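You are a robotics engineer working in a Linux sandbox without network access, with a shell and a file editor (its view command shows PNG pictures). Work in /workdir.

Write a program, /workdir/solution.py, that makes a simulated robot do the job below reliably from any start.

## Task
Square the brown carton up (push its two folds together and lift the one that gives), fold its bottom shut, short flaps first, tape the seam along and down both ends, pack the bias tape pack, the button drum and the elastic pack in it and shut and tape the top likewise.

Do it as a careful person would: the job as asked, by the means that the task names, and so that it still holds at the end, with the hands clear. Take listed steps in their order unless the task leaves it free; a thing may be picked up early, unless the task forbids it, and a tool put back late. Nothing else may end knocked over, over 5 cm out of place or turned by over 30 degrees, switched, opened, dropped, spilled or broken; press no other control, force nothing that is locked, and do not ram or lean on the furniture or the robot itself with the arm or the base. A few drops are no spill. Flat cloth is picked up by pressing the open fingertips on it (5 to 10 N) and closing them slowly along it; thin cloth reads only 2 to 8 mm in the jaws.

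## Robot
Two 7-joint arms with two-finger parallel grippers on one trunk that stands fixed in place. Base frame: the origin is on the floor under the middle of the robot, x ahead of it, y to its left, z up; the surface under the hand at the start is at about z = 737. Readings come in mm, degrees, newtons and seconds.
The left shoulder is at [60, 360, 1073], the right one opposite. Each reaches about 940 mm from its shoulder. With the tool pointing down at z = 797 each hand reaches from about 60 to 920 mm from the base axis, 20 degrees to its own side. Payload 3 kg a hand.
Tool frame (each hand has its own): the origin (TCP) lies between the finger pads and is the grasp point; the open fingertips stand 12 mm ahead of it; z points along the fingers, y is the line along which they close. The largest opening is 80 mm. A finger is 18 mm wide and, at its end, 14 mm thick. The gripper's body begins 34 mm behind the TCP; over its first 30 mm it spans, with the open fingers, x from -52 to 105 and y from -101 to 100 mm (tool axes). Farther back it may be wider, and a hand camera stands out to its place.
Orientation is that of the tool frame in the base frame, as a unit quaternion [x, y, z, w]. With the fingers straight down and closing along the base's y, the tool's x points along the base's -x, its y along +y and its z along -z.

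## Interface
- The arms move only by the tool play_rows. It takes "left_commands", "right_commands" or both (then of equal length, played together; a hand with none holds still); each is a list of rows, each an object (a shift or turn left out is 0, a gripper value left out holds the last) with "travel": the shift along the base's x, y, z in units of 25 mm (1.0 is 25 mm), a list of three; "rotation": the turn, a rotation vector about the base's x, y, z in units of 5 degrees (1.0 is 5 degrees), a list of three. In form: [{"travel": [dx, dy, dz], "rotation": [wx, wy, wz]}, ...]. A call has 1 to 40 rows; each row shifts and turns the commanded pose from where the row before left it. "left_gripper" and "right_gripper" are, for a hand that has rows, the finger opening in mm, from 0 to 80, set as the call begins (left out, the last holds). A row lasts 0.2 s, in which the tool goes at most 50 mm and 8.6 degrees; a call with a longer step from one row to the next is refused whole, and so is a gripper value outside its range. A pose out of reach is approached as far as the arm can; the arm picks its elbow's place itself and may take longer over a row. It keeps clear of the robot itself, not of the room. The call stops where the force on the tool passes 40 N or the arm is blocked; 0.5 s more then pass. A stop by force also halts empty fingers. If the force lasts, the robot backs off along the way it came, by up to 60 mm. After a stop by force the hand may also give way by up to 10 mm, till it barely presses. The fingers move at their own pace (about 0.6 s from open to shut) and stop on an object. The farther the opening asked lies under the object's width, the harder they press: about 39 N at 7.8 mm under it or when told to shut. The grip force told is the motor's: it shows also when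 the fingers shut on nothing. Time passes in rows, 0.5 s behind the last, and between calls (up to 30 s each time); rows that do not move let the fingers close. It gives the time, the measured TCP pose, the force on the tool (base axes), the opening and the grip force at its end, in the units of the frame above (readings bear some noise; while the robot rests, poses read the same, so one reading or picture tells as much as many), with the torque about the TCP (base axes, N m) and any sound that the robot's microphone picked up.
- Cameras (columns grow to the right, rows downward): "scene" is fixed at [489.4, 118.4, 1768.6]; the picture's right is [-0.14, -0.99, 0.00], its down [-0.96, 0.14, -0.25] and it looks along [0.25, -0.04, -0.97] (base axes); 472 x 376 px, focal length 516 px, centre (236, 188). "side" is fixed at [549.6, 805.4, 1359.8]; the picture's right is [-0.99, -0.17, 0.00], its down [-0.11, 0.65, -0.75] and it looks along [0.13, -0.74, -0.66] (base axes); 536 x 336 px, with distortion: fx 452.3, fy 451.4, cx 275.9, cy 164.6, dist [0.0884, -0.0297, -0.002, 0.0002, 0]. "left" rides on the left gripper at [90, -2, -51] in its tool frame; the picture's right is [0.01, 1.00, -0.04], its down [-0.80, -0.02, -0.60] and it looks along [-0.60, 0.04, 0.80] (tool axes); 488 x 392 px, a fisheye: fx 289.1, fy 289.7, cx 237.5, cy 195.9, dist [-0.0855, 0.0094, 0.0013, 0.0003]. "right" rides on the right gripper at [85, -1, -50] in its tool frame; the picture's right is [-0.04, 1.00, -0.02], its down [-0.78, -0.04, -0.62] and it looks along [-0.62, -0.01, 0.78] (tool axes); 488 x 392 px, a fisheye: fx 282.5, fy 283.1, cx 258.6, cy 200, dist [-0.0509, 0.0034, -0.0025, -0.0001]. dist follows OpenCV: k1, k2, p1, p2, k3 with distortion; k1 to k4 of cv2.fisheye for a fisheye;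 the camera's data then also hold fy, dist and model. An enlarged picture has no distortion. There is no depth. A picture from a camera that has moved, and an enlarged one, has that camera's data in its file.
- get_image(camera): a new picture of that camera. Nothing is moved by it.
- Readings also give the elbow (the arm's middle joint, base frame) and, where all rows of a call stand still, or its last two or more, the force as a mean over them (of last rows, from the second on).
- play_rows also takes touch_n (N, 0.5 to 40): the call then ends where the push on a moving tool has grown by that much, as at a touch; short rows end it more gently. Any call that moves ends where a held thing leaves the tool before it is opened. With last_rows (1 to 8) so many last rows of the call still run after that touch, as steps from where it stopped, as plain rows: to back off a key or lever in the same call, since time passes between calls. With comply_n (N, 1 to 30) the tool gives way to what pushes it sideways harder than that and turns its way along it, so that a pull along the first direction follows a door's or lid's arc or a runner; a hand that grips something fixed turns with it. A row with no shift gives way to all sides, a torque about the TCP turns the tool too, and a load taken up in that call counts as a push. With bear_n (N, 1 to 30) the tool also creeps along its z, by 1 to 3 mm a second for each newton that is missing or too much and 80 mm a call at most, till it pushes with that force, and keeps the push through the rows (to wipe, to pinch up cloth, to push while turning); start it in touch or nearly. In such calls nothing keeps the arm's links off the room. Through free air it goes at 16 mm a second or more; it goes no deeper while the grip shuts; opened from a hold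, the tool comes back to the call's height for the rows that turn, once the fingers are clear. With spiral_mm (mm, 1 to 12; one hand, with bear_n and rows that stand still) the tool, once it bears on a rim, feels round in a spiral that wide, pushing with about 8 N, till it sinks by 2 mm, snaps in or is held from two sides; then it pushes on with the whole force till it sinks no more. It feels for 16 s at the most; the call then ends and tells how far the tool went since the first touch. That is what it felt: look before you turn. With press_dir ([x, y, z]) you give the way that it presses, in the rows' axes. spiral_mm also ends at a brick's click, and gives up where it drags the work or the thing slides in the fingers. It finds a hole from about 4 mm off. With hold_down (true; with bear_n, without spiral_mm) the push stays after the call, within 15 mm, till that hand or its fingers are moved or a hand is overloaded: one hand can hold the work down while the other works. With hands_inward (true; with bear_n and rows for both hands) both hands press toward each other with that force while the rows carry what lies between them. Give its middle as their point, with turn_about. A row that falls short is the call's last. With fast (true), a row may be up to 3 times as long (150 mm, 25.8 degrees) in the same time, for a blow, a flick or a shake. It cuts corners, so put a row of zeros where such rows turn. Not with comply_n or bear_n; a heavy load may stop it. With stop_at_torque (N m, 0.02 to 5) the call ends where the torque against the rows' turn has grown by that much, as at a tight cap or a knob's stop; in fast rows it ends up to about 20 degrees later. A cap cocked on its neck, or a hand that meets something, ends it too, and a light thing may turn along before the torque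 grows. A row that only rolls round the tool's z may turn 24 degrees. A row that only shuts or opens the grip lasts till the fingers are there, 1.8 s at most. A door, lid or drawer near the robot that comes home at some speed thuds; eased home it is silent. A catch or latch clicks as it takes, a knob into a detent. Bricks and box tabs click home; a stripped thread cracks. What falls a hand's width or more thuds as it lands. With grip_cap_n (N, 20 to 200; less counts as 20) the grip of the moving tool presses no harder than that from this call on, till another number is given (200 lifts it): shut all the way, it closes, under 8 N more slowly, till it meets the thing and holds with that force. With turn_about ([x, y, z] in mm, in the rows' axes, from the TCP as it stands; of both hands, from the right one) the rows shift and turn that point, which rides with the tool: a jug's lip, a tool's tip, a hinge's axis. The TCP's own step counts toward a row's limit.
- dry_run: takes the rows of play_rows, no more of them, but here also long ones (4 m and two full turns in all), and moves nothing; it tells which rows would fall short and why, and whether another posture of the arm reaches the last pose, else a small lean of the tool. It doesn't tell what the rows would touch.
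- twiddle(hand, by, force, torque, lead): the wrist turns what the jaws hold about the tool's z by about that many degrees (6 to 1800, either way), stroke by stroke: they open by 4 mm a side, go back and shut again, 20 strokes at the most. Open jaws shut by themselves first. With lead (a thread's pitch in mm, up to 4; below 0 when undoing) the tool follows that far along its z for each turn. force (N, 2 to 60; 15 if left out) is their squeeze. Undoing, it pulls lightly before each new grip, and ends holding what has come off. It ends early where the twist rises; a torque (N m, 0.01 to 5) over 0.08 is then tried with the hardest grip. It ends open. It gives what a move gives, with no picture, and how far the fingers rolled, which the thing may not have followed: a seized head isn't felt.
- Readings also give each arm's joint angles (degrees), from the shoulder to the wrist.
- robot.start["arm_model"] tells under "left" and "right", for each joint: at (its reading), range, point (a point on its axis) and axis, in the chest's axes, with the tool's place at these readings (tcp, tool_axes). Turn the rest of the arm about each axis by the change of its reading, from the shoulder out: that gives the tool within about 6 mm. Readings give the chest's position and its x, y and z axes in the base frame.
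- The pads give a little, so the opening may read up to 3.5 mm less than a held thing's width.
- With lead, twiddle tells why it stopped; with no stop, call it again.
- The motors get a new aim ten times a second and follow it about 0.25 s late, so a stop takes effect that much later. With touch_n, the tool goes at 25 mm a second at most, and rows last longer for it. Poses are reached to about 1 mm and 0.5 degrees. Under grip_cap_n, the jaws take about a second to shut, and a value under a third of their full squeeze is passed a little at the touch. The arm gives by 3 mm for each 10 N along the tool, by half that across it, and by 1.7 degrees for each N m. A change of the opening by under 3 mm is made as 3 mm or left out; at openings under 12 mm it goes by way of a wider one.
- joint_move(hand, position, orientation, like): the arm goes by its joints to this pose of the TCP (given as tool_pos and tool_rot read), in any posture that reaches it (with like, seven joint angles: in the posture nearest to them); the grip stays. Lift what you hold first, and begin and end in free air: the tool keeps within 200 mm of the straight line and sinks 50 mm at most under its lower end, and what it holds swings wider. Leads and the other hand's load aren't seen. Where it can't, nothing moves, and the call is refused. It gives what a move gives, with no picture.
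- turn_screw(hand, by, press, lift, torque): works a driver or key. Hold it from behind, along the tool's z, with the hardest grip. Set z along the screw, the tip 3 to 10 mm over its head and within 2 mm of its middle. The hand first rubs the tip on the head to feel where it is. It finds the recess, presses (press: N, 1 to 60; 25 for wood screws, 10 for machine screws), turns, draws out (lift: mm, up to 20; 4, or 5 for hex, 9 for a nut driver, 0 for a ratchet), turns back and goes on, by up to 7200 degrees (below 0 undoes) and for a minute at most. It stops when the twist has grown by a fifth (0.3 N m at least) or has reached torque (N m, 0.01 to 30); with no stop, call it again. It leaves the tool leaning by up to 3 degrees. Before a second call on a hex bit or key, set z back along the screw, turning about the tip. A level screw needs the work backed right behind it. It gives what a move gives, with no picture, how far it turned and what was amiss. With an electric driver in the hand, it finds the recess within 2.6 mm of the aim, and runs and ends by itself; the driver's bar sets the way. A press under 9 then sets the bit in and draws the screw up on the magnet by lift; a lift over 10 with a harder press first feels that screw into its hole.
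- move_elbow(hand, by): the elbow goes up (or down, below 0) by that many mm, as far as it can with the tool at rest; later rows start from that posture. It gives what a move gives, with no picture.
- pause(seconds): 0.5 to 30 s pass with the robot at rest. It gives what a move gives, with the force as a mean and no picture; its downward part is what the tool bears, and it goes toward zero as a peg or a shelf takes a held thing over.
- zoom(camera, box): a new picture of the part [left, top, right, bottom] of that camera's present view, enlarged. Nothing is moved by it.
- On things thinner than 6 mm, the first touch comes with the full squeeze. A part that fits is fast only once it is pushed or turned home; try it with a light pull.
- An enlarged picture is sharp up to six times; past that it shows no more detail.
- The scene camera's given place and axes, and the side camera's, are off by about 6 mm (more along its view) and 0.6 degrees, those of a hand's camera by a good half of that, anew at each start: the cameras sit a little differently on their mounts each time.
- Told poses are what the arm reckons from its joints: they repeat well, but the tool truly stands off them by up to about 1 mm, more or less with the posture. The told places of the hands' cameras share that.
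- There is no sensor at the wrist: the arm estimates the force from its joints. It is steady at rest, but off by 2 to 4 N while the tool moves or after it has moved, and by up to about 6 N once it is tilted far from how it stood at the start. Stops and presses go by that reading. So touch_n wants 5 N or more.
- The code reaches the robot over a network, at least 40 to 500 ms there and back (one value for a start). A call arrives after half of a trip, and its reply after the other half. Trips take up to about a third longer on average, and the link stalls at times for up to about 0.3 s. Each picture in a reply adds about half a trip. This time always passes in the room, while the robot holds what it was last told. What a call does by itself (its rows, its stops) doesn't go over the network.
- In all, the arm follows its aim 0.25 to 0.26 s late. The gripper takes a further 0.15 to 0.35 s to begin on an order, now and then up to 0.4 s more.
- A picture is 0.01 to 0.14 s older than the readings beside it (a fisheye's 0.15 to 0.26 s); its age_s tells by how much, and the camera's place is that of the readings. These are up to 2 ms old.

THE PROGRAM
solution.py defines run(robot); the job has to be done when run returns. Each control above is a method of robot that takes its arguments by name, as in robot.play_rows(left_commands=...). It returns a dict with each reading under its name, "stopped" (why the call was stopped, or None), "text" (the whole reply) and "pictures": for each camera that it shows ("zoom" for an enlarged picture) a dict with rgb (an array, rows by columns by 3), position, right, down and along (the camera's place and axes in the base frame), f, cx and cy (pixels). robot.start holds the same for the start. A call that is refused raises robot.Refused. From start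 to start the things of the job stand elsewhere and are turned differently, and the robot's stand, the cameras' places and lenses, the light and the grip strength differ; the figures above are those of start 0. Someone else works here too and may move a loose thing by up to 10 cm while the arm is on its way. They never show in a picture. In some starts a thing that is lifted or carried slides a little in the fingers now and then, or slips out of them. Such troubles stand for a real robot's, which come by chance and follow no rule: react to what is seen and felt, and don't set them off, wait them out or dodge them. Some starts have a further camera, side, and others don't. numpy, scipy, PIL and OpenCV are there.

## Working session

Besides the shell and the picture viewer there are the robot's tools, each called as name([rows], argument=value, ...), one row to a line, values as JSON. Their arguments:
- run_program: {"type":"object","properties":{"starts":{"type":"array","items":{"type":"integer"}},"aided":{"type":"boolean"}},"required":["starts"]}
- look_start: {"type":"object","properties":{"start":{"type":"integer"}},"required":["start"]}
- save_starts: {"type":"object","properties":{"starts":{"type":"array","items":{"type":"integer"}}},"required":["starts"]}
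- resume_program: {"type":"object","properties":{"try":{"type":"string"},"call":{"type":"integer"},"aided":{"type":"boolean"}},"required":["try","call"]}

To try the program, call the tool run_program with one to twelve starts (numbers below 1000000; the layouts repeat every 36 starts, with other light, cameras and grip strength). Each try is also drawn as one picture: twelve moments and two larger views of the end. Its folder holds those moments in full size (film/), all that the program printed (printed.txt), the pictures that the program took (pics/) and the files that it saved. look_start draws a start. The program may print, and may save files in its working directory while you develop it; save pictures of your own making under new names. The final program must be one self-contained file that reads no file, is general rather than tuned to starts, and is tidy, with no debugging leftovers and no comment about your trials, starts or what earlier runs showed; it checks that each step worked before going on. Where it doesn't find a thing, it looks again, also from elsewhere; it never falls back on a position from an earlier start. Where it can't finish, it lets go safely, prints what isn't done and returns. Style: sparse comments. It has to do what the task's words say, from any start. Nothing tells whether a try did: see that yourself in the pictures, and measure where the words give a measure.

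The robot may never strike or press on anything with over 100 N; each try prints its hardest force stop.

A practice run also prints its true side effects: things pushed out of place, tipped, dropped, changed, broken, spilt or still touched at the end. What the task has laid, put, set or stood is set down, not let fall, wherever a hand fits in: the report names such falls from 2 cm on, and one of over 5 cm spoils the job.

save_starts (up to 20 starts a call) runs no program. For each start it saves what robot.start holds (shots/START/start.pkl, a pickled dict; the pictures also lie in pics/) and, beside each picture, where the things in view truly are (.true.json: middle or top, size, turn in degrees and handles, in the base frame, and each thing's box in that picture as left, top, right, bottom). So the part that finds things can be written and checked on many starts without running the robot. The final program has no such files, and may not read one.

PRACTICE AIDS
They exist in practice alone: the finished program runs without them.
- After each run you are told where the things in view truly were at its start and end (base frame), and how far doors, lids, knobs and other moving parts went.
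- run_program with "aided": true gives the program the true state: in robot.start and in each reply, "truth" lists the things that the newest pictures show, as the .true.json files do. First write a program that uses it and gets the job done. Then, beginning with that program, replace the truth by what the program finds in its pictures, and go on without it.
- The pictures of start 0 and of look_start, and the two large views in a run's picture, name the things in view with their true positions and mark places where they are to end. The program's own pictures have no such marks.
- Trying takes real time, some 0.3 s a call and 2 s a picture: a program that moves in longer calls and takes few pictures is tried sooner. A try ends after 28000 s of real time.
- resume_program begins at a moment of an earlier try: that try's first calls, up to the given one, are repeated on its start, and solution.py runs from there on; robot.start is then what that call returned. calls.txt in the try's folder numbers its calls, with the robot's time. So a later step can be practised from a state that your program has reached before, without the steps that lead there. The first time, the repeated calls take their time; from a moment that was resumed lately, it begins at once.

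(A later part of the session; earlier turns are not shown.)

```bash
cd /workdir && cat src/55_fold* src/58_gun* src/60_tape*
```

```text
    def flap(self, side, along, angle, radius, off=0):
        """A point off the outer face of a flap that is turned inward by this angle, and that face's normal."""
        box = self.box
        out = {'left': -box.u, 'right': box.u, 'near': -box.v, 'far': box.v}[side]
        crease = box(0, along, 0) + 112 * out if side in HANDS else box(along, 0, 4) + 77 * out
        normal = out * cos(angle) + Z * sin(angle)
        return crease + (Z * cos(angle) - out * sin(angle)) * radius + normal * (2 + off), normal

    def raised(self, pose, height=300):
        return vec(*pose[0][:2], max(pose[0][2], self.table + height)), pose[1]

    def pinch(self, hand):
        if not 1.5 < self.rig.grip(hand, 0, grip_cap_n=200) < 7:
            self.rig.grip(hand, 40)
            raise Failed('the fingers missed the flap')

    def fold_short_flaps(self, far_angle):
        """Fold each short flap against the other hand, and tip the far long flap over them so that they stay down."""
        rig, box = self.rig, self.box
        level, steep = aim(box.u * cos(12) - Z * sin(12), Z), aim(-Z, -box.v)

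        def left(angle, radius, off=0):
            return self.flap('left', -38, angle, radius, off)[0] - level @ vec(-9, 0, 12), level

        def right(angle, radius, off=0):
            return self.flap('right', -38, angle, radius, off)[0] + box.u * 33.5 + Z * TIP, steep

        def end(angle, along=-93, off=0):
            point, normal = self.flap('far', along, angle, 58, off - 2)
            return point, rot(normal, 10) @ aim(box.u, np.cross(box.u, normal))

        def far(angle, off=0):
            return touching(*self.flap('far', 70, angle, 44 / sin(angle), off), steep, 80)

        self.travel([self.raised(left(0, 0, 90), 320), self.raised(right(0, 0, 90), 320)])
        rig.both((left(0, 0, 40), right(0, 62, 40)), (left(0, 0, 10), right(0, 62, 12)), opening=(0, 40), step=25)
        rig.both(*((left(0, 0, 3), right(*p)) for p in ((0, 62), (15, 60), (30, 58), (45, 58), (60, 60), (75, 62), (90, 62, -5))), step=8)
        rig.move('left', left(0, 10, 14), left(0, 62, 14), step=20)
        rig.move('left', *(left(*p) for p in ((0, 62), (15, 59), (30, 56), (45, 50), (60, 42), (75, 36), (90, 33, -10))), step=8)
        rig.move('right', (box(80, -38, 19), steep), (box(35, -38, 20), steep), step=8)
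        rig.grip('right', 80)
        rig.move('right', (box(0, -38, 22), steep), (box(0, -38, 12.5), steep), step=8)
        if rig.force('right')[2] > 20:
            raise Failed('the short flaps do not go down')
        rig.move('left', (box(-100, -38, 30), level), (box(-170, -38, 45), level), step=15)
        rig.move('left', end(far_angle, -160), opening=64)
        rig.move('left', end(far_angle), step=12)
        self.pinch('left')
        rig.move('left', *map(end, np.linspace(far_angle, 60, 10)[1:]), turn=6)
        rig.move('right', (box(0, -38, 72), steep), (box(70, 42, 72), steep), far(60, 2), step=18)
        rig.move('left', end(60, off=7), opening=22, still=3)
        rig.move('left', end(60, -160, 7), step=15)
        rig.move('right', far(75), far(90), far(90, -6), step=6, still=2)
        rig.move('left', self.raised(end(0, -260)))
        if far_angle:
            self.press_far_flap(-92)
        rig.move('right', (box(70, 36, 60), steep), (box(95, 36, 104), steep), step=20)
        self.take_near_flap()

    def on_far_flap(self, along, radius, off):
        box = self.box
        return touching(*self.flap('far', along, 90, radius, off), aim(box.u * 0.14 - box.v * sin(35) - Z * cos(35), -box.u))

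    def press_far_flap(self, along):
        rig, on = self.rig, self.on_far_flap
        rig.swing('left', self.raised(on(along - 78, 0, 0)))
        rig.move('left', on(along - 18, 20, 95), on(along, 28, 78), opening=0)
        rig.move('left', on(along, 45, -6), step=4)

    def take_near_flap(self):
        turn = aim(-Z, self.box.u)
        self.rig.move('right', (self.box(78, -77, 106), turn), opening=44)
        self.rig.move('right', (self.box(78, -77, 66), turn), step=10)
        self.pinch('right')

    def tow(self, goal, hands=('right',)):
        """Slide the carton to another place by the flap that the right hand holds."""
        start, end = self.box.state, goal.at(self.box.origin[2]).state
        end[2] = start[2] + wrap(end[2] - start[2])
        frames = [Frame(*s) for s in np.linspace(start, end, 9)[1:]]
        held = {h: (self.box.local(self.rig.aims[h][0]), self.box.axes.T @ self.rig.aims[h][1]) for h in hands}
        self.rig.go(**{h: [(f.place(pos), f.axes @ turn) for f in frames] for h, (pos, turn) in held.items()}, turn=6.5)
        if self.rig.width('right') < 1.5:
            raise Slipped('the flap slipped from the fingers')
        self.box = frames[-1]

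    def fold_long_flaps(self, far_held):
        """Turn the carton lengthwise and shut it; the right hand stays on the seam."""
        self.tow(self.tape_at, HANDS if far_held else ['right'])
        rig, box = self.rig, self.box
        aslant = unit(box.u - box.v)

        def near(angle, off=0):
            turn = aim(-aslant * sin(30) - Z * cos(30), aslant)
            return touching(*self.flap('near', 17, angle, 58 - angle / 9, off), turn, 80, -box.v)

        if far_held:
            rig.move('left', self.on_far_flap(-92, 45, 3), self.on_far_flap(-40, 45, 3), self.on_far_flap(-42, 45, -7), step=6)
        else:
            self.press_far_flap(-42)
        rig.grip('right', 80)
        rig.move('right', near(0, 15))
        rig.move('right', *map(near, range(0, 81, 20)), near(90, -9), step=8)
        if rig.pose('right')[0][2] > near(90, 6)[0][2]:
            raise Failed('the long flaps do not lie flat')
        rig.nudge('left', 40 * (box.v + Z), step=15)

    def shove(self, goal):
        """Push the shut carton away along its seam, as far as a goal."""
        rig, box = self.rig, self.box
        way = box.local(goal.origin)[0]
        if way < 20:
            return

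        def behind(u, w):
            return box(u - 123, 0, w), down(box.yaw)

        rig.go([(self.within_reach('left', box(way, 300, 130)), rig.aims['left'][1])], [behind(-22, 110), behind(-22, 45)], opening=80)
        rig.move('right', behind(-22, -14), behind(way, -14), behind(way - 12, -14), step=9)
        rig.move('right', behind(way - 12, 110))
        self.box = box.ahead(way)

    def turn_over(self):
        """Tip the carton over twice between both hands, end over end."""
        self.shove(self.turn_at)
        self.see_box(self.box, self.box.yaw)
        rig, start, foot = self.rig, self.box.at(self.table), self.turn_at.at(self.table)

        def clamp(u, w, roll, gap=-6, pitch=0, at=foot):
            turns = [rot(at.u, s * pitch) @ aim(-s * at.v, rot(at.v, roll) @ Z) for s in (1, -1)]
            return [touching(at(u, s * (79 + gap), w), s * at.v, turn, 50) for s, turn in zip((1, -1), turns)]

        self.travel(clamp(0, 300, -35, 90, at=start))
        rig.both(clamp(-45, 210, -35, 25, at=start), clamp(-45, 135, -35, 18, at=start), opening=50, step=30)
        self.squeeze(clamp(-45, 135, -35, at=start))
        rig.both(clamp(-45, 222, -35, at=start), clamp(25, 222, 55), clamp(25, 172, 55), step=18)
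        rig.both(clamp(25, 158, 55), step=3)
        rig.both(clamp(25, 159, 55, 20), step=8)
        rig.both(clamp(-20, 159, -17, 20), clamp(-20, 159, -90, 20))
        self.squeeze(clamp(-20, 159, -90))
        rig.both(clamp(-20, 198, -90), clamp(45, 198, 0), clamp(45, 150, 0), clamp(45, 104, 0, pitch=14), step=18)
        rig.both(clamp(45, 87, 0, pitch=14), step=3)
        rig.both(clamp(45, 89, 0, 15, 14), step=8)
        rig.both(clamp(45, 200, 0, 30, 14), clamp(0, 300, 0, 90, 14))
        self.see_box(foot.at(self.table + RIM_UPRIGHT), foot.yaw)

    def open_wide(self):
        """Bend the far flap outward to let the hand's camera by, and turn the carton crosswise for packing."""
        rig, box = self.rig, self.box

        def inside(angle, off=0, radius=58):
            point, normal = self.flap('far', -25, -angle, radius, -4 - off)
            return touching(point, -normal, aim(-box.v * sin(10) - Z * cos(10), box.v))

        rig.move('right', self.raised((box(78, -77, 0), aim(-Z, box.u)), 260))
        self.take_near_flap()
        rig.move('left', inside(0, 10, 150), inside(0, 10, 95), opening=60)
        rig.move('left', inside(0, 10), *map(inside, (20, 45, 70, 90, 110, 130, 110, 90, 70)), inside(60, 10, 100), step=9)
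        rig.move('left', self.raised((self.fold_at(-235, 0, 0), down(-90))))
        self.tow(self.fold_at)
        rig.grip('right', 40)
        self.lift_hands()
        self.see_box(self.box, 0)
    def gun_grasp(self, gun):
        """The pose on the gun's handle, leaning sideways where a neighbour asks for it."""
        left, right = (self.bench.room(gun.place(patch(-20, 0, v, v + 20))).min() < 6 for v in (85, -105))
        return gun(0, 0, 33), rot(gun.u, 7 * left - 7 * right) @ rot(gun.v, -18) @ down(gun.yaw)

    def clash(self, pose):
        """How far a hand would reach into the carton, the table or what stands on it."""
        points = pose[0] + BODY @ pose[1].T
        height = points[:, 2] - self.table
        return max(*self.in_carton(points), *np.minimum(6 - self.bench.room(points), 80 - height), *(6 - height))

    def clear_pose(self, gun, poses):
        """The first of these poses that the left hand can take beside the lying gun."""
        def on_roll(pose):
            points = (pose[0] + BODY @ pose[1].T - gun.part(vec(76, 26, 29))) @ gun.turn
            return ((np.hypot(*points.T[:2]) < 62) & (abs(points[:, 2]) < 36)).any()

        clear = (p for p in poses if p[0][0] > 320 and not self.clash(p) and not on_roll(p))
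        return next((p for p in clear if self.rig.arms['left'].posture(p)[1] > 5), None)

    def cramp(self, gun):
        """How little room there is for the gun and a hand on it at this place."""
        points = gun.place(GUN_ROOM)
        overhang = max(110 - self.bench.inset(gun(60, 0, 0)), 0)
        return self.bench.crowding(points, 10) + 10 * norm(self.in_carton(points))**2 + 50 * overhang**2

    def look_for_gun(self):
        rig, fits = self.rig, []
        self.lift_hands(380, ['left'])
        for x, y, yaw in ((450, 250, 0), (630, 280, 0), (380, 190, -30), (520, 430, -30)):
            rig.swing('left', (vec(x, self.tape_at.origin[1] + y, self.table + 380), down(yaw) @ rot(Y, 18)))
            for camera in ('left', 'scene'):
                fits.append(find_fallen_gun(rig.look(camera), self.table))
                if fits[-1][1] > 1:
                    return fits[-1][0]
        gun, quality = max(fits, key=lambda f: f[1])
        if quality < 0.65:
            raise Failed('the tape gun is not in sight')
        return gun

    def fetch_gun(self):
        rig = self.rig
        self.bench.measure(self.bench.free)
        for _ in range(7):
            gun, self.gun = self.gun or self.look_for_gun(), None
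            pose = self.gun_grasp(gun)
            if self.gun_home and (gun.rest != 'plate' or self.intrusion(pose) or rig.arms['left'].posture(pose)[1] < 0):
                self.free_gun(gun)
                continue
            self.hover(pose, 56)
            self.gun = find_gun(rig.look('left'), self.table)
            if self.gun and norm(gun.origin - self.gun.origin) < 20 and self.grip_gun():
                return
        raise Failed('the tape gun could not be picked up')

    def hover(self, pose, opening):
        self.veer('left', self.raised(pose, self.rig.aims['left'][0][2] - self.table), opening=opening)
        self.rig.move('left', shifted(pose, Z * 130))

    def reach_handle(self, pose):
        self.rig.move('left', shifted(pose, Z * 45), step=25, still=1)
        return not self.rig.move('left', pose, step=5, touch_n=12) or self.rig.pose('left')[0][2] < pose[0][2] + 5

    def grip_gun(self):
        rig, pose = self.rig, self.gun_grasp(self.gun)
        if self.reach_handle(pose):
            rig.grip('left', 30)
            rig.nudge('left', self.gun.u * 18, step=4)
            if 17 < rig.grip('left', 0, grip_cap_n=200) < 27:
                self.gun_home, self.hold = self.gun_home or self.gun, (vec(12, 0, 33), rot(Y, -17) @ down(0))
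            else:
                rig.grip('left', 56)
        rig.move('left', shifted(pose, Z * 100), step=20)
        return self.hold is not None

    def free_gun(self, gun):
        """Hoist a gun that lies badly, or drag it into the open where its handle cannot be taken."""
        pose = self.clear_pose(gun, ((gun.part(vec(-78, 0, 29)) + 3 * Z, rot(gun.u, cant) @ rot(gun.v, lean) @ down(gun.yaw + side))
                                     for cant in (0, 10, -10) for lean in (-20, 0, 20) for side in (0, 180)))
        return self.hoist_gun(gun, pose) if pose else self.drag_gun(gun)

    def drag_gun(self, gun):
        """Slide the gun with the fingertips on its roll, or tip it onto its plate where it would only roll."""
        def cost(way):
            return norm(way) + sum(k * self.cramp(Frame(*(gun.origin + k * way)[:2], *gun.state[2:])) for k in (0.3, 0.9))

        rig, roll = self.rig, gun.part(GUN_ROLL)
        way = min(np.vstack([disc(0, 0, radius, [0]) for radius in (60, 100, 140)]), key=cost)
        way, lead = (-70 * gun.turn[:, 2], 20) if gun.rest == 'roll' and unit(way) @ gun.u > 0.4 else (way, -14)
        top = vec(*roll.mean(0)[:2], roll[:, 2].max()) + lead * unit(way)
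        pose = self.clear_pose(gun, (touching(top, Z, down(yaw) @ rot(Y, lean))
                                     for lean in (0, -20, -35, -50) for yaw in sorted(range(-195, 100, 15), key=abs)))
        if pose is None:
            raise Failed('the tape gun is out of reach')
        self.hover(pose, 0)
        rig.move('left', shifted(pose, Z * 25), step=20, still=2)
        self.feel('left', 45)
        rig.nudge('left', -Z * 6, step=3)
        rig.nudge('left', way, step=8)
        rig.nudge('left', Z * 90)

    def hoist_gun(self, gun, pose):
        """Lift the gun by the end of its handle, so that it hangs, and lay it down the right way up."""
        rig = self.rig
        self.hover(pose, 62)
        if self.reach_handle(pose) and rig.grip('left', 0, grip_cap_n=20) > 15:
            self.hold = vec(-78, 0, 29), gun.turn.T @ pose[1]
            rig.move('left', shifted(pose, gun.u * 30 + Z * 120), rig.reachable('left', shifted(pose, gun.u * 110 + Z * 290)), step=20)
        self.give_up_gun()

    def lay_gun(self, across):
        """Lower the hanging gun onto its head and draw it out flat; across is the jaws' line in the gun's axes."""
        rig, box = self.rig, self.box
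        side, tilt = 180 * (across[1] + across[2] < 0), 45 * (abs(across[2]) > 0.7)

        def arc(spot, angle):
            turn = rot(spot.u, tilt * (angle == 0)) @ rot(spot.v, -0.35 * angle) @ down(spot.yaw + side)
            return spot(185 - 275 * cos(angle), 0, 33 + tilt / 2 * cos(angle) + 270 * sin(angle)), turn

        spots = [Frame(*s, self.table) for s in block(range(480, 661, 30), box.origin[1] + np.arange(200, 441, 20), (-15, 0, 15, 30))]
        spot = min(spots, key=lambda s: self.cramp(s) + 50 * self.clash(arc(s, 0))**2 + norm(box.local(s.origin)[:2] - (60, 260)))
        pos, turn = self.raised(rig.aims['left'], 380)
        turn = aim(turn[:, 2], np.cross(turn[:, 1] * (1, 1, 0), turn[:, 2]))
        self.veer('left', (pos, turn), step=15, turn=6)
        self.veer('left', (pos + box.v * max(220 - box.local(pos)[1], 0), aim(-Z, np.cross(Z, turn[:, 1]))), step=25, turn=6)
        self.veer('left', self.raised(arc(spot, 85), 380), step=25, turn=6)
        rig.move('left', *(arc(spot, angle) for angle in (85, 60, 40, 20, 1, 0)), step=15, turn=5, grip_cap_n=20)
        rig.grip('left', 50)
        rig.nudge('left', -45 * rig.aims['left'][1][:, 2], step=15)

    def check_hold(self):
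        """The end of the handle has to lie under the hand's camera."""
        maps = self.rig.look('left').maps
        if np.maximum(maps['red'], maps['dark'] > 0.99)[:30].mean() < 0.2:
            raise Slipped('the tape gun has slid in the fingers')

    def over_gun_home(self, height):
        return shifted(self.gun_grasp(self.gun_home), self.gun_home.u * 12 + Z * height)

    def return_gun(self):
        rig = self.rig
        rig.move('left', self.over_gun_home(100), self.over_gun_home(25), step=25, turn=6, still=1)
        rig.move('left', self.over_gun_home(-4), step=3, touch_n=9)
        if rig.width('left') < 15:
            raise Slipped('the hand is empty')
        rig.grip('left', 56)
        self.gun, self.hold = self.gun_home, None
        self.lift_hands(hands=['left'])

    def give_up_gun(self):
        """Lay the gun down in the open if it is still in the fingers, and go clear."""
        self.gun = None
        if self.hold and self.rig.grip('left', 0) > 15:
            self.lay_gun(self.hold[1][:, 1])
        self.hold = None
        self.rig.grip('left', 62)
        self.lift_hands(380, ['left'])
    def roller(self, u, w, steep, v=0):
        """The left hand's pose that puts the gun's roller at this place, with the gun pointing down so steeply."""
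        ahead = -self.box.u * cos(steep) - Z * sin(steep)
        gun = np.column_stack([ahead, np.cross(self.box.v, ahead), self.box.v])
        return self.box(u, v, w) + gun @ (self.hold[0] - GUN_ROLLER), gun @ self.hold[1]

    def roll(self, *places, stretch=None, **options):
        """Lead the roller through these places; tells whether tape has been heard to unwind on this stretch."""
        self.rig.heard = ''
        self.rig.move('left', *(self.roller(*p) for p in places), **options)
        if not 15 < self.rig.width('left') < 33:
            raise Slipped('the tape gun has left its place in the fingers')
        if stretch and 'rip' in self.rig.heard:
            self.laid.add(stretch)
        return stretch in self.laid

    def beside_seam(self, height):
        return touching(self.box(30, -56, 6 + height), Z, aim(self.box.v * sin(35) - Z * cos(35), -self.box.v))

    def tape_wall(self, side, heights, depths, steep, step):
        """Roll along an end wall bit by bit, and press deeper where the tape is not heard to take."""
        for w in heights:
            for i, depth in enumerate(depths):
                run_up = [(side * 140, w, steep)] * 2 if i and side < 0 else []
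                droop = 7 * np.clip(self.rig.width('left') - GUN_WIDTH, 0, 6) if side > 0 else 0
                if self.roll(*run_up, (side * depth, w + droop, steep), stretch=(side, w), step=step, still=2):
                    depths = depths[i:]
                    break
        if sum((side, w) in self.laid for w in heights) < 2:
            raise Failed('the tape does not take on an end of the carton')

    def tape_near_end(self):
        self.roll((-160, 45, 88), (-150, -14, 92), (-142, -39, 92), step=20)
        self.tape_wall(-1, (-39, -22, -3), (113, 106, 99), 92, 43)
        self.roll((-124, 4, 92), (-122, 28, 92), step=6)

    def feel_seam(self):
        """Set the roller down just past the near edge, farther on if it misses that; gives the height at which it bears."""
        rig = self.rig
        for _ in range(3):
            self.roll((-106, 32, 94), step=20, still=2)
            free = rig.force('left')[2]
            for w in range(16, 3, -3):
                self.roll((-106, w, 94), step=4, still=2)
                if rig.force('left')[2] > free + 7:
                    return w + rig.pose('left')[0][2] - rig.aims['left'][0][2]
            self.roll((-110, 32, 94), step=10)
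            self.box = self.box.ahead(8)
        raise Failed('the roller does not find the seam')

    def tape_seam(self):
        rig, roll = self.rig, self.roll
        self.hold = self.hold[0] - X * (self.feel_seam() - 16.5), self.hold[1]
        if not roll((-50, 12, 94), stretch='start', step=6) or rig.width('left') > 28:
            roll((-120, 32, 94), step=10)
            raise Failed('the tape does not take on the seam')
        rig.nudge('right', Z * 25, step=15)
        rig.move('right', self.beside_seam(14))
        rig.move('right', self.beside_seam(-6), step=3)
        if not all([roll((u, 12, steep), stretch=u, step=8, turn=5) for u, steep in ((5, 94), (55, 93), (105, 90))]):
            raise Failed('the tape does not run along the seam')

    def tape_far_end(self):
        """Push the carton nearer with the roller, so that the gun has room to lie low, and roll down the far end."""
        rig, roll = self.rig, self.roll
        rig.raise_elbow('left')
        roll((110, 17, 80), (112, 19, 40), (133, 19, 37), (138, -4, 37), (138, -20, 37), step=8, turn=5)
        rig.move('right', self.beside_seam(18), step=10)
        way = min(self.box.origin[0] - 385, self.bench.inset(self.box.origin) - 65) / self.box.u[0]
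        self.box = self.box.ahead(-max(way, 0))
        rig.both((self.roller(125, -20, 37), self.beside_seam(18)), step=6)
        rig.move('right', self.beside_seam(-6), step=3)
        roll((138, -10, 37), (138, -2, 24), step=10, turn=5, still=1)
        low = np.clip(24 - (rig.arms['left'].high[6] - rig.now['left_joint angles'][6]), 12, 24)
        roll((136, 0, low), turn=5)
        self.tape_wall(1, (-2, -20, -39), range(119, 103, -3), low, 7)
        rig.nudge('left', -Z * 4, step=5)
        roll((138, -42, low), step=5)

    def run_gun(self, stages):
        """Fetch the gun, straighten it against the carton's side, work off the stages and lay it down again."""
        rig, roll = self.rig, self.roll
        if stages:
            rig.swing('left', (self.box.at(self.table)(0, 215, 240), down(self.box.yaw - 90)))
            self.box = fit_box([rig.look('left')], self.box, self.table, 48, self.skew)[0] or self.box
        self.fetch_gun()
        if norm(self.gun.origin - self.gun_home.origin) > 60:
            self.lift_hands(self.box.origin[2] - self.table + 60, ['left'])
            self.veer('left', self.raised(self.over_gun_home(0), rig.aims['left'][0][2] - self.table), step=25, turn=6)
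        if stages:
            roll((90, -44, 90, 225), step=25, turn=6)
            self.check_hold()
            roll((20, -44, 90, 150), (20, -44, 90, 109), step=12)
            roll((20, -44, 90, 125), (-40, 45, 90, 125), step=20)
            while stages:
                self.check_hold()
                stages[0]()
                del stages[0]
            roll((175, -50, 45), (240, -44, 85), step=12, turn=6)
            roll((250, -44, 90, 225), step=25)
            self.check_hold()
        self.return_gun()

    def tape(self):
        rig, stages = self.rig, [self.tape_near_end, self.tape_seam, self.tape_far_end]
        self.laid = set()
        rig.move('left', self.raised(shifted(rig.aims['left'], self.box.v * 120), 280))
        self.insist('Taping', lambda: self.run_gun(stages), self.give_up_gun)
        rig.nudge('right', Z * 30, step=15)
        rig.move('right', self.raised(shifted(rig.aims['right'], -self.box.v * 150)))
```

```bash
cd /workdir && cat src/10_math* src/20_view* src/30_find* src/35_carton*
```

```text
"""Erect a flat carton, tape its bottom, pack three things in it and tape its top."""
import itertools

import cv2
import numpy as np
from scipy import ndimage, optimize
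from scipy.spatial.transform import Rotation

HANDS = ('left', 'right')
X, Y, Z = np.eye(3)


class Failed(Exception):
    """A step did not work."""


class Slipped(Failed):
    """What a hand held has left it."""


def vec(*a):
    return np.array(a, float)


def norm(v):
    return float(np.linalg.norm(v))


def unit(v):
    v = np.asarray(v, float)
    return v / (np.linalg.norm(v, axis=-1, keepdims=True) + 1e-12)


def cos(deg):
    return np.cos(np.radians(deg))


def sin(deg):
    return np.sin(np.radians(deg))


def wrap(deg, period=360):
    return (deg + period / 2) % period - period / 2


def rot(axis, deg):
    x, y, z = unit(axis)
    k = np.array([[0, -z, y], [z, 0, -x], [-y, x, 0]])
    return np.eye(3) + sin(deg) * k + (1 - cos(deg)) * k @ k


def rotvec(m):
    return np.degrees(Rotation.from_matrix(m).as_rotvec())


def aim(z, x):
    """Tool orientation with the fingers along z and the camera's side toward x."""
    z = unit(z)
    x = unit(x - z * (x @ z))
    return np.column_stack([x, np.cross(z, x), z])


def down(yaw):
    return rot(Z, yaw) @ aim(-Z, -X)


def ramp(a, lo, hi):
    return np.clip((a - lo) / (hi - lo), 0, 1)


def block(xs, ys, zs):
    return np.array(list(itertools.product(xs, ys, zs)), float)


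def patch(u0, u1, v0, v1):
    return block(np.linspace(u0, u1, int((u1 - u0) / 25) + 2), np.linspace(v0, v1, int((v1 - v0) / 25) + 2), [0])


def disc(x, y, radius, zs, n=20):
    return np.array([(x + radius * cos(a), y + radius * sin(a), z) for a in np.arange(n) * 360 / n for z in zs])


class Frame:
    """A place and a turn about the vertical; u and v are its level axes."""

    def __init__(self, x, y, yaw, z):
        self.origin, self.yaw, self.axes = vec(x, y, z), float(yaw), rot(Z, yaw)
        self.u, self.v = self.axes[:, 0], self.axes[:, 1]
        self.state = vec(x, y, yaw, z)

    def __call__(self, u, v, w):
        return self.place(vec(u, v, w))

    def at(self, z):
        return Frame(*self.state[:3], z)

    def ahead(self, way):
        return Frame(*self(way, 0, 0)[:2], *self.state[2:])

    def place(self, points):
        return points @ self.axes.T + self.origin

    def local(self, points):
        return (points - self.origin) @ self.axes


class View:
    """One picture with its camera's geometry and its colours freed of the camera's cast."""

    def __init__(self, pic, tone=None):
        self.pic = pic
        self.eye = vec(*pic['position'])
        self.axes = np.array([pic[k] for k in ('right', 'down', 'along')], float)
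        rgb = cv2.GaussianBlur(np.asarray(pic['rgb'], np.float32), (0, 0), 0.7) + 8
        hue = np.log(rgb[..., :2] / rgb[..., 1:])
        self.tone = tone or self.find_tone(rgb, hue)
        white, gain = self.tone
        a, b = np.moveaxis((hue - white) * gain, -1, 0)
        light = rgb.mean(2)
        self.maps = {
            'light': np.minimum(light / light.mean(), 1.2),
            'dark': ramp(light / light.mean(), 0.75, 0.3),
            'table': ramp(-a, 0.04, 0.12) * ramp(b, 0.0, 0.06),
            'card': ramp(a, -0.16, 0.06) * ramp(b, 0.12, 0.24) * ramp(a, 0.5, 0.35),
            'red': ramp(a - 0.6 * np.abs(b - 0.1), 0.1, 0.4),
            'teal': ramp(-a - 1.5 * np.abs(b + 0.03), -0.02, 0.2),
            'purple': ramp(a - 1.5 * b, 0.05, 0.35) * ramp(-b, -0.03, 0.06) * ramp(a, -0.05, 0.03),
            'orange': ramp(a, 0.11, 0.3) * ramp(b, 0.15, 0.35),
        }
        for kind in ('teal', 'purple', 'orange'):
            self.maps[kind] = cv2.morphologyEx(self.maps[kind], cv2.MORPH_CLOSE, np.ones((7, 7)))

    @staticmethod
    def find_tone(rgb, hue):
        def mode(values, guess, radius):
            for k in (2.5, 1.5, 1, 1):
                near = values[np.linalg.norm(values - guess, axis=1) < radius * k]
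                guess = np.median(near, 0) if len(near) > 50 else guess
            return guess

        low = rgb.min(2)
        white = mode(hue[(low > np.percentile(low, 90)) & (rgb.max(2) < 258)], vec(0, 0.03), 0.07)
        green = mode(hue.reshape(-1, 2) - white, vec(-0.24, 0.2), 0.09)
        return white, np.clip(0.27 / norm(green), 0.75, 1.3)

    def pixels(self, points):
        c = self.pic
        x, y, z = np.moveaxis((points - self.eye) @ self.axes.T, -1, 0)
        r = np.hypot(x, y) + 1e-9
        k = list(c.get('dist', ())) + [0] * 5
        if c.get('model') == 'fisheye':
            t = np.minimum(np.arctan2(r, z), 1.6)
            bent = t * (1 + k[0] * t**2 + k[1] * t**4 + k[2] * t**6 + k[3] * t**8)
        else:
            t = np.minimum(r / np.maximum(z, 1e-6), 1.2)
            bent = t * (1 + k[0] * t**2 + k[1] * t**4)
        return c['cx'] + c['f'] * bent * x / r, c['cy'] + c.get('fy', c['f']) * bent * y / r

    def read(self, kind, points):
        """A colour map's values where these points show; nan outside the picture."""
        col, row = self.pixels(points)
        return ndimage.map_coordinates(self.maps[kind], [row - 0.5, col - 0.5], order=1, cval=np.nan)

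    def outline(self, corners):
        """The ends of the edges that bound a convex solid in this picture."""
        rays = corners - self.eye
        basis = aim(rays.mean(0), self.axes[0])
        seen = rays @ basis
        hull = cv2.convexHull((1000 * seen[:, :2] / np.maximum(seen[:, 2:], 1)).astype(np.float32), returnPoints=False)
        return corners[hull[:, 0]], corners[np.roll(hull[:, 0], -1)]

    def contrast(self, kind, a, b, width):
        """How much more of a colour lies just inside these edges than just outside."""
        if not len(a):
            return 0.0
        n = max(2, 72 // len(a))
        on = a[:, None] + (b - a)[:, None] * ((np.arange(n) + 0.5) / n)[:, None]
        span = np.cross(unit(b - self.eye), unit(a - self.eye))
        out = unit(span)[:, None, None] * (width * vec(0.2, 0.5, 1))[:, None]
        inner, outer = self.read(kind, np.array([on[:, :, None] - out, on[:, :, None] + out]))
        return float(np.average(np.nan_to_num(inner - outer).mean((1, 2)), weights=np.linalg.norm(span, axis=1) + 1e-9))


def climb(score, start, scales, widths):
    """Maximise score(state, width), coarse to fine; entries with a scale of zero stay."""
    state = vec(*start)
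    moves = np.array([m for m in np.diag(vec(*scales)) if m.any()])
    simplex = np.vstack([np.zeros(len(moves)), 0.5 * np.eye(len(moves))])
    for width in widths:
        best = optimize.minimize(lambda x: -score(state + width * x @ moves, width), simplex[0], method='Nelder-Mead',
                                 options={'initial_simplex': simplex, 'xatol': 0.04, 'fatol': 1, 'maxfev': 300})
        state = state + width * best.x @ moves
    return state, -best.fun


def camera_shift(shots):
    """How far a hand's camera sits from its told place (tool axes), judged by its dark finger pads."""
    def score(shift, width):
        total = 0
        for view, pos, turn, opening in shots:
            lines = [vec((8.3, 1.5, 11), (8.3, 9.3, 11), (8.3, 9.3, -4.1), (-5, 9.3, -4.1)) + Y * opening / 2]
            lines.append(lines[0][::-1] * vec(1, -1, 1))
            lines = (np.array(lines) - shift) @ turn.T + pos
            total += view.contrast('dark', lines[:, :-1].reshape(-1, 3), lines[:, 1:].reshape(-1, 3), width)
        return total

    steps = range(-12, 13, 3)
    starts = [max(block([x], steps, steps), key=lambda s: score(s, 3)) for x in range(-10, 11, 4)]
    return max((climb(score, start, (2, 1, 1), (3, 1.5)) for start in starts), key=lambda f: f[1])[0]


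def fit_solids(views, kind, solids, start, scales, widths):
    """Fit the outlines of solids(state) to a colour; gives the state and the mean contrast."""
    def score(state, width):
        return np.mean([v.contrast(kind, *v.outline(s), width) for s in solids(state) for v in views])

    return climb(score, start, scales, widths)


CELL = 4
PLAN = np.stack(np.meshgrid(np.arange(160, 1060, CELL), np.arange(-640, 860, CELL), [0.0], indexing='ij'), -1)[:, :, 0]


def from_above(views, kind, z):
    """A colour as each view shows it on the level z; nan where the view has nothing."""
    return np.array([v.read(kind, PLAN + Z * z) for v in views], np.float32)


def blend(maps):
    return np.nansum(maps, 0) / np.maximum(np.isfinite(maps).sum(0), 1).astype(np.float32)


def search(inside, outside, distance, reach, rim, yaws):
    """The place and turn at which a shape, given by its signed distance, best fits two plan maps."""
    steps = np.arange(-reach // CELL, reach // CELL + 1) * CELL
    found = []
    for yaw in yaws:
        d = distance(*(block(steps, steps, [0]) @ rot(Z, yaw)).T[:2]).reshape(len(steps), -1)
        core, ring = np.float32(d < 0), np.float32((d > CELL) & (d < rim))
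        fit = cv2.filter2D(inside, -1, core / core.sum(), borderType=cv2.BORDER_CONSTANT)
        fit *= cv2.filter2D(outside, -1, ring / ring.sum(), borderType=cv2.BORDER_CONSTANT)
        at = np.unravel_index(fit.argmax(), fit.shape)
        found.append((fit[at], *PLAN[at][:2], yaw))
    return max(found)


FLAT = block((-183.5, 183.5), (-126.5, 126.5), (0, 11))


def fit_flat(views, guess, free_height=False, widths=(24, 10, 5)):
    state, quality = fit_solids(views, 'card', lambda s: [Frame(*s).place(FLAT)], guess.state, (1, 1, 0.3, free_height), widths)
    return Frame(*state) if quality > 0.25 and abs(state[3] - guess.origin[2]) < 16 else None


def find_flat(views, z):
    """The flat carton, with u toward the fold that gives."""
    card, table = (blend(from_above(views, kind, z + 8)) for kind in ('card', 'table'))
    quality, *state = search(card, table, lambda u, v: np.maximum(abs(u) - 187, abs(v) - 127), 260, 30, range(0, 180, 6))
    flat = fit_flat(views, Frame(*state, z), widths=(30, 20)) if quality > 0.3 else None
    if flat is None:
        return None

    def slots(side):
        across = block(side * np.arange(22, 53), [-115, -100, -85, -70, 70, 85, 100, 115], [9]).reshape(31, 8, 3)
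        light = np.array([v.read('light', flat.place(across)) for v in views])
        return np.nansum(np.median(light, 1) - light.min(1))

    return flat if slots(-1) > slots(1) else Frame(*(flat.state + vec(0, 0, 180, 0)))


GUN_HANDLE = block((-111, 18), (-10.5, 10.5), (14, 44))
GUN_HUB = disc(76, 26, 37, [57])
GUN_ROLL = disc(76, 26, 55, (2, 55))
GUN_NOSE = disc(180, -34, 14, (2, 56), 8)
GUN_ROOM = np.vstack([patch(-150, 30, -120, 120), patch(30, 195, -80, 80)])
GUN_ROLLER = vec(183, -32.5, 29)
GUN_WIDTH = 22.3
GUN_RESTS = {'plate': (0, 0, 29), 'hub': (176, 3, 23), 'roller': (90, 7, 24), 'roll': (-90, 21, 50)}  # roll, pitch, height


class Gun(Frame):
    """The tape gun as it lies: the origin is on the table under the grip on its handle, u points to its head."""

    def __init__(self, x, y, yaw, z, rest='plate'):
        super().__init__(x, y, yaw, z)
        roll, pitch, self.height = GUN_RESTS[rest]
        self.rest, self.turn = rest, self.axes @ rot(Y, -pitch) @ rot(X, roll)

    def part(self, points):
        return (points - 29 * Z) @ self.turn.T + self.origin + self.height * Z


def find_gun(view, z):
    """The tape gun where it lies on its plate."""
    red = blend(from_above([view], 'red', z + 44))
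    quality, *state = search(red, 1 - red, lambda u, v: np.minimum(np.maximum(abs(u + 49) - 63, abs(v) - 12),
                                                                  np.hypot(u - 76, v - 26) - 37), 160, 30, range(-180, 180, 6))
    state, contrast = fit_solids([view], 'red', lambda s: [Frame(*s).place(GUN_HANDLE), Frame(*s).place(GUN_HUB)],
                                 (*state, z), (1, 1, 0.5, 0), (24, 16, 10, 6, 3))
    return Gun(*state) if quality > 0.35 and contrast > 0.3 else None


def find_fallen_gun(view, z):
    """The tape gun on any of its sides, as a red bar with the roll's outline at one end, and how well it fits."""
    def score(state, width, rest):
        gun = Gun(*state, rest)
        handle, roll, roller = (view.contrast(kind, *view.outline(gun.part(solid)), max(width, least))
                                for kind, solid, least in (('red', GUN_HANDLE, 0), ('table', GUN_ROLL, 8), ('table', GUN_NOSE, 8)))
        hub = gun.part(GUN_HUB)
        shown = unit(view.eye - hub[0]) @ gun.turn[:, 2] > 0.25
        return handle - roll - roller / 2 + (view.contrast('red', *view.outline(hub), width) - 0.2 if shown else 0)

    red = blend(from_above([view], 'red', z + 34))
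    _, x, y, yaw = search(red, (1 - red)**2, lambda u, v: np.maximum(abs(u) - 60, abs(v) - 14), 100, 36, range(0, 180, 6))
    fits = [(*climb(lambda s, w: score(s, w, rest), (x + 47 * cos(a), y + 47 * sin(a), a, z), (1, 1, 0.5, 0), (20, 10, 5)), rest)
            for a in (yaw, yaw - 180) for rest in GUN_RESTS]
    state, quality, rest = max(fits, key=lambda f: f[1])
    return Gun(*state, rest), quality


def brick(*size):
    """A box on each of its faces, the largest first."""
    return [block((-size[a] / 2, size[a] / 2), (-size[b] / 2, size[b] / 2), (0, size[c])) for a, b, c in ((0, 1, 2), (0, 2, 1), (1, 2, 0))]


GOODS = {
    'bias tape pack': ('teal', brick(70, 45, 30)),
    'button drum': ('purple', [disc(0, 0, 24.5, (0, 32)), disc(0, 24.5, 24.5, (-16, 16))[:, (0, 2, 1)]]),
    'elastic pack': ('orange', brick(60, 40, 28)),
}


def spot_goods(view, name, z, region):
    """The rough place of one of the goods, by its colour."""
    colour = blend(from_above([view], GOODS[name][0], z + 30))
    quality, x, y, _ = search(colour * region, (1 - colour)**2,
                              lambda u, v: np.interp(np.hypot(u, v), (0, 26, 55, 99), (-9, 0, CELL, 48)), 84, 30, [0])
    return vec(x, y, z) if quality > 0.12 else None


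def fit_goods(views, name, spot, tumbled):
    """How well one of the goods fits at a spot, its foot and its shape as it lies."""
    kind, shapes = GOODS[name]
    around = np.nanmean(views[-1].read('table', spot + disc(0, 0, 55, [0], 36)))
    foot = spot[2] + (0 if around > 0.75 else 11)

    def fit(shape, state, free_size, widths):
        length, width, _ = np.ptp(shape, axis=0)
        return fit_solids(views, kind, lambda s: [Frame(*s[:3], foot).place(shape * (1 + 0.08 * np.tanh(s[3])))],
                          state, (1, 1, 3 * (length > width + 5), 0.3 * free_size), widths)

    best = 0, None, None
    for shape in shapes if tumbled else shapes[:1]:
        state, _ = max((fit(shape, (*spot[:2], yaw, 0), False, (12, 6)) for yaw in range(0, 180, 45)), key=lambda f: f[1])
        state, quality = fit(shape, state, True, (5, 3))
        if quality > best[0] + 0.02:
            best = quality, Frame(*state[:3], foot), shape * (1 + 0.08 * np.tanh(state[3]))
    return best
def tube(angle):
    """The corners of the carton lying on a long wall, opened by this angle, in the flat carton's frame."""
    low = block((-183.5 - 5 * sin(angle), 33.5 + 5 * sin(angle)), (-126.5, 126.5), (0, 7))
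    return np.vstack([low, low + 150 * vec(cos(angle), 0, sin(angle))])


def fit_tube(views, guess):
    """The frame of the lying carton and how far it is open."""
    state, quality = max((fit_solids(views, 'card', lambda s: [Frame(*s[:4]).place(tube(np.clip(s[4], 0, 130)))],
                                     (*guess.state, angle), (1, 1, 0.3, 0, 0.6), (30, 14, 6, 4))
                          for angle in (10, 75)), key=lambda f: f[1])
    return (Frame(*state[:4]), state[4]) if quality > 0.25 else (None, 0)


def fit_box(views, guess, table, spread, skew=0):
    """The frame of the standing carton, from its foot and its upright edges, and how far it is out of square."""
    height = guess.origin[2] - table
    shape = block((-113.5, 113.5), (-78.5, 78.5), (-height, 0))

    def score(state, width):
        corners = Frame(*state[:4]).place(shape + np.outer(shape[:, 1], (sin(state[4]), cos(state[4]) - 1, 0)))
        total = 0
        for view in views:
            a, b = view.outline(corners)
            low = np.minimum(a[:, 2], b[:, 2]) < table + 1
            total += view.contrast('card', a[low], b[low], width)
        return total / len(views)

    steps, turns = np.arange(-spread, spread + 1, 24), np.arange(-spread // 3, spread // 3 + 1, 8)
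    starts = [vec(*guess.state, skew) + vec(*shift, 0, 0) for shift in block(steps, steps, turns)]
    state, _ = climb(score, max(starts, key=lambda s: score(s, 26)), (1, 1, 0.4, 0, 0), (20,))
    state, quality = climb(score, state, (1, 1, 0.4, 0, 0.6 * (len(views) > 1)), (10, 5, 3))
    return (Frame(*state[:4]), state[4]) if quality > 0.3 else (None, 0)


class Bench:
    """The table's near edge and the room between the things on it; the carton counts as room."""

    def __init__(self, views, flat, gun):
        free = np.nan_to_num(from_above(views, 'table', flat.origin[2])).max(0) > 0.5
        free |= (abs(flat.local(PLAN))[..., :2] < (194, 136)).all(-1)
        free = ndimage.median_filter(free, 9)
        ys = np.flatnonzero(abs(PLAN[0, :, 1] - 100) < 340)[::6]
        x, y = PLAN[free[:, ys].argmax(0), ys, :2].T
        self.slope = np.median((x[10:] - x[:-10]) / (y[10:] - y[:-10]))
        self.edge = np.median(x - self.slope * y)
        free |= self.inset(PLAN) < 30
        self.free = ndimage.median_filter(free | (abs(gun.local(PLAN) - vec(40, 17, 0))[..., :2] < (165, 76)).all(-1), 9)
        self.measure(free & ~(abs(gun.local(PLAN) - X * 40)[..., :2] < (158, 22)).all(-1))

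    def measure(self, free):
        self.gaps = CELL * (ndimage.distance_transform_edt(free) - ndimage.distance_transform_edt(~free))

    def inset(self, points):
        return points[..., 0] - self.edge - self.slope * points[..., 1]

    def room(self, points):
        cells = np.moveaxis((points - PLAN[0, 0])[..., :2] / CELL, -1, 0)
        return ndimage.map_coordinates(self.gaps, cells, order=1, mode='nearest')

    def crowding(self, points, margin):
        return (np.maximum(margin - self.room(points), 0)**2).sum(-1)

    def spot(self, footprint, wish, xs, ys, yaws, inset):
        """The place nearest to the wish at which a footprint has room."""
        def cost(frame):
            off = (frame.state - wish.state) * vec(1, 1, 4, 0)
            return self.crowding(frame.place(footprint), 20) + off @ off / 30 + 50 * max(inset - self.inset(frame.origin), 0)**2

        return min((Frame(*s, wish.origin[2]) for s in block(xs, ys, yaws)), key=cost)

    def route(self, flat, goal):
        """Frames through which the flat carton can slide to the goal."""
        a, b = flat.state, goal.state.copy()
        b[2] = a[2] + wrap(b[2] - a[2])
        rim = patch(-187, 187, -127, 127)
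        rim = rim[(abs(rim[:, :2]) > (186, 126)).any(1)]

        def path(x, y, early, late):
            vias = [vec(x, y, a[2] + (b[2] - a[2]) * k, a[3]) for k in (early, late)]
            return [Frame(*s) for p, q in zip([a, *vias], [*vias, b]) for s in np.linspace(p, q, 7)[1:]]

        def cost(frames):
            places = np.array([f.place(rim) for f in [flat, *frames]])
            overhang = np.maximum(85 - self.inset(np.array([f.origin for f in frames])), 0)
            return self.crowding(places, 20).sum() / 5 + 5 * overhang @ overhang + np.linalg.norm(np.diff(places, axis=0), axis=2).mean(1).sum()

        vias = block(np.arange(-45, 140, 30) + b[0], np.arange(-90, 91, 30) + (a[1] + b[1]) / 2, [0])[:, :2]
        direct = path(*(a + b)[:2] / 2, 0.5, 0.5)
        return min([direct] + [path(*via, *turns) for via in vias for turns in ((0, 1), (0.5, 0.5), (0, 0.5))], key=cost)
```

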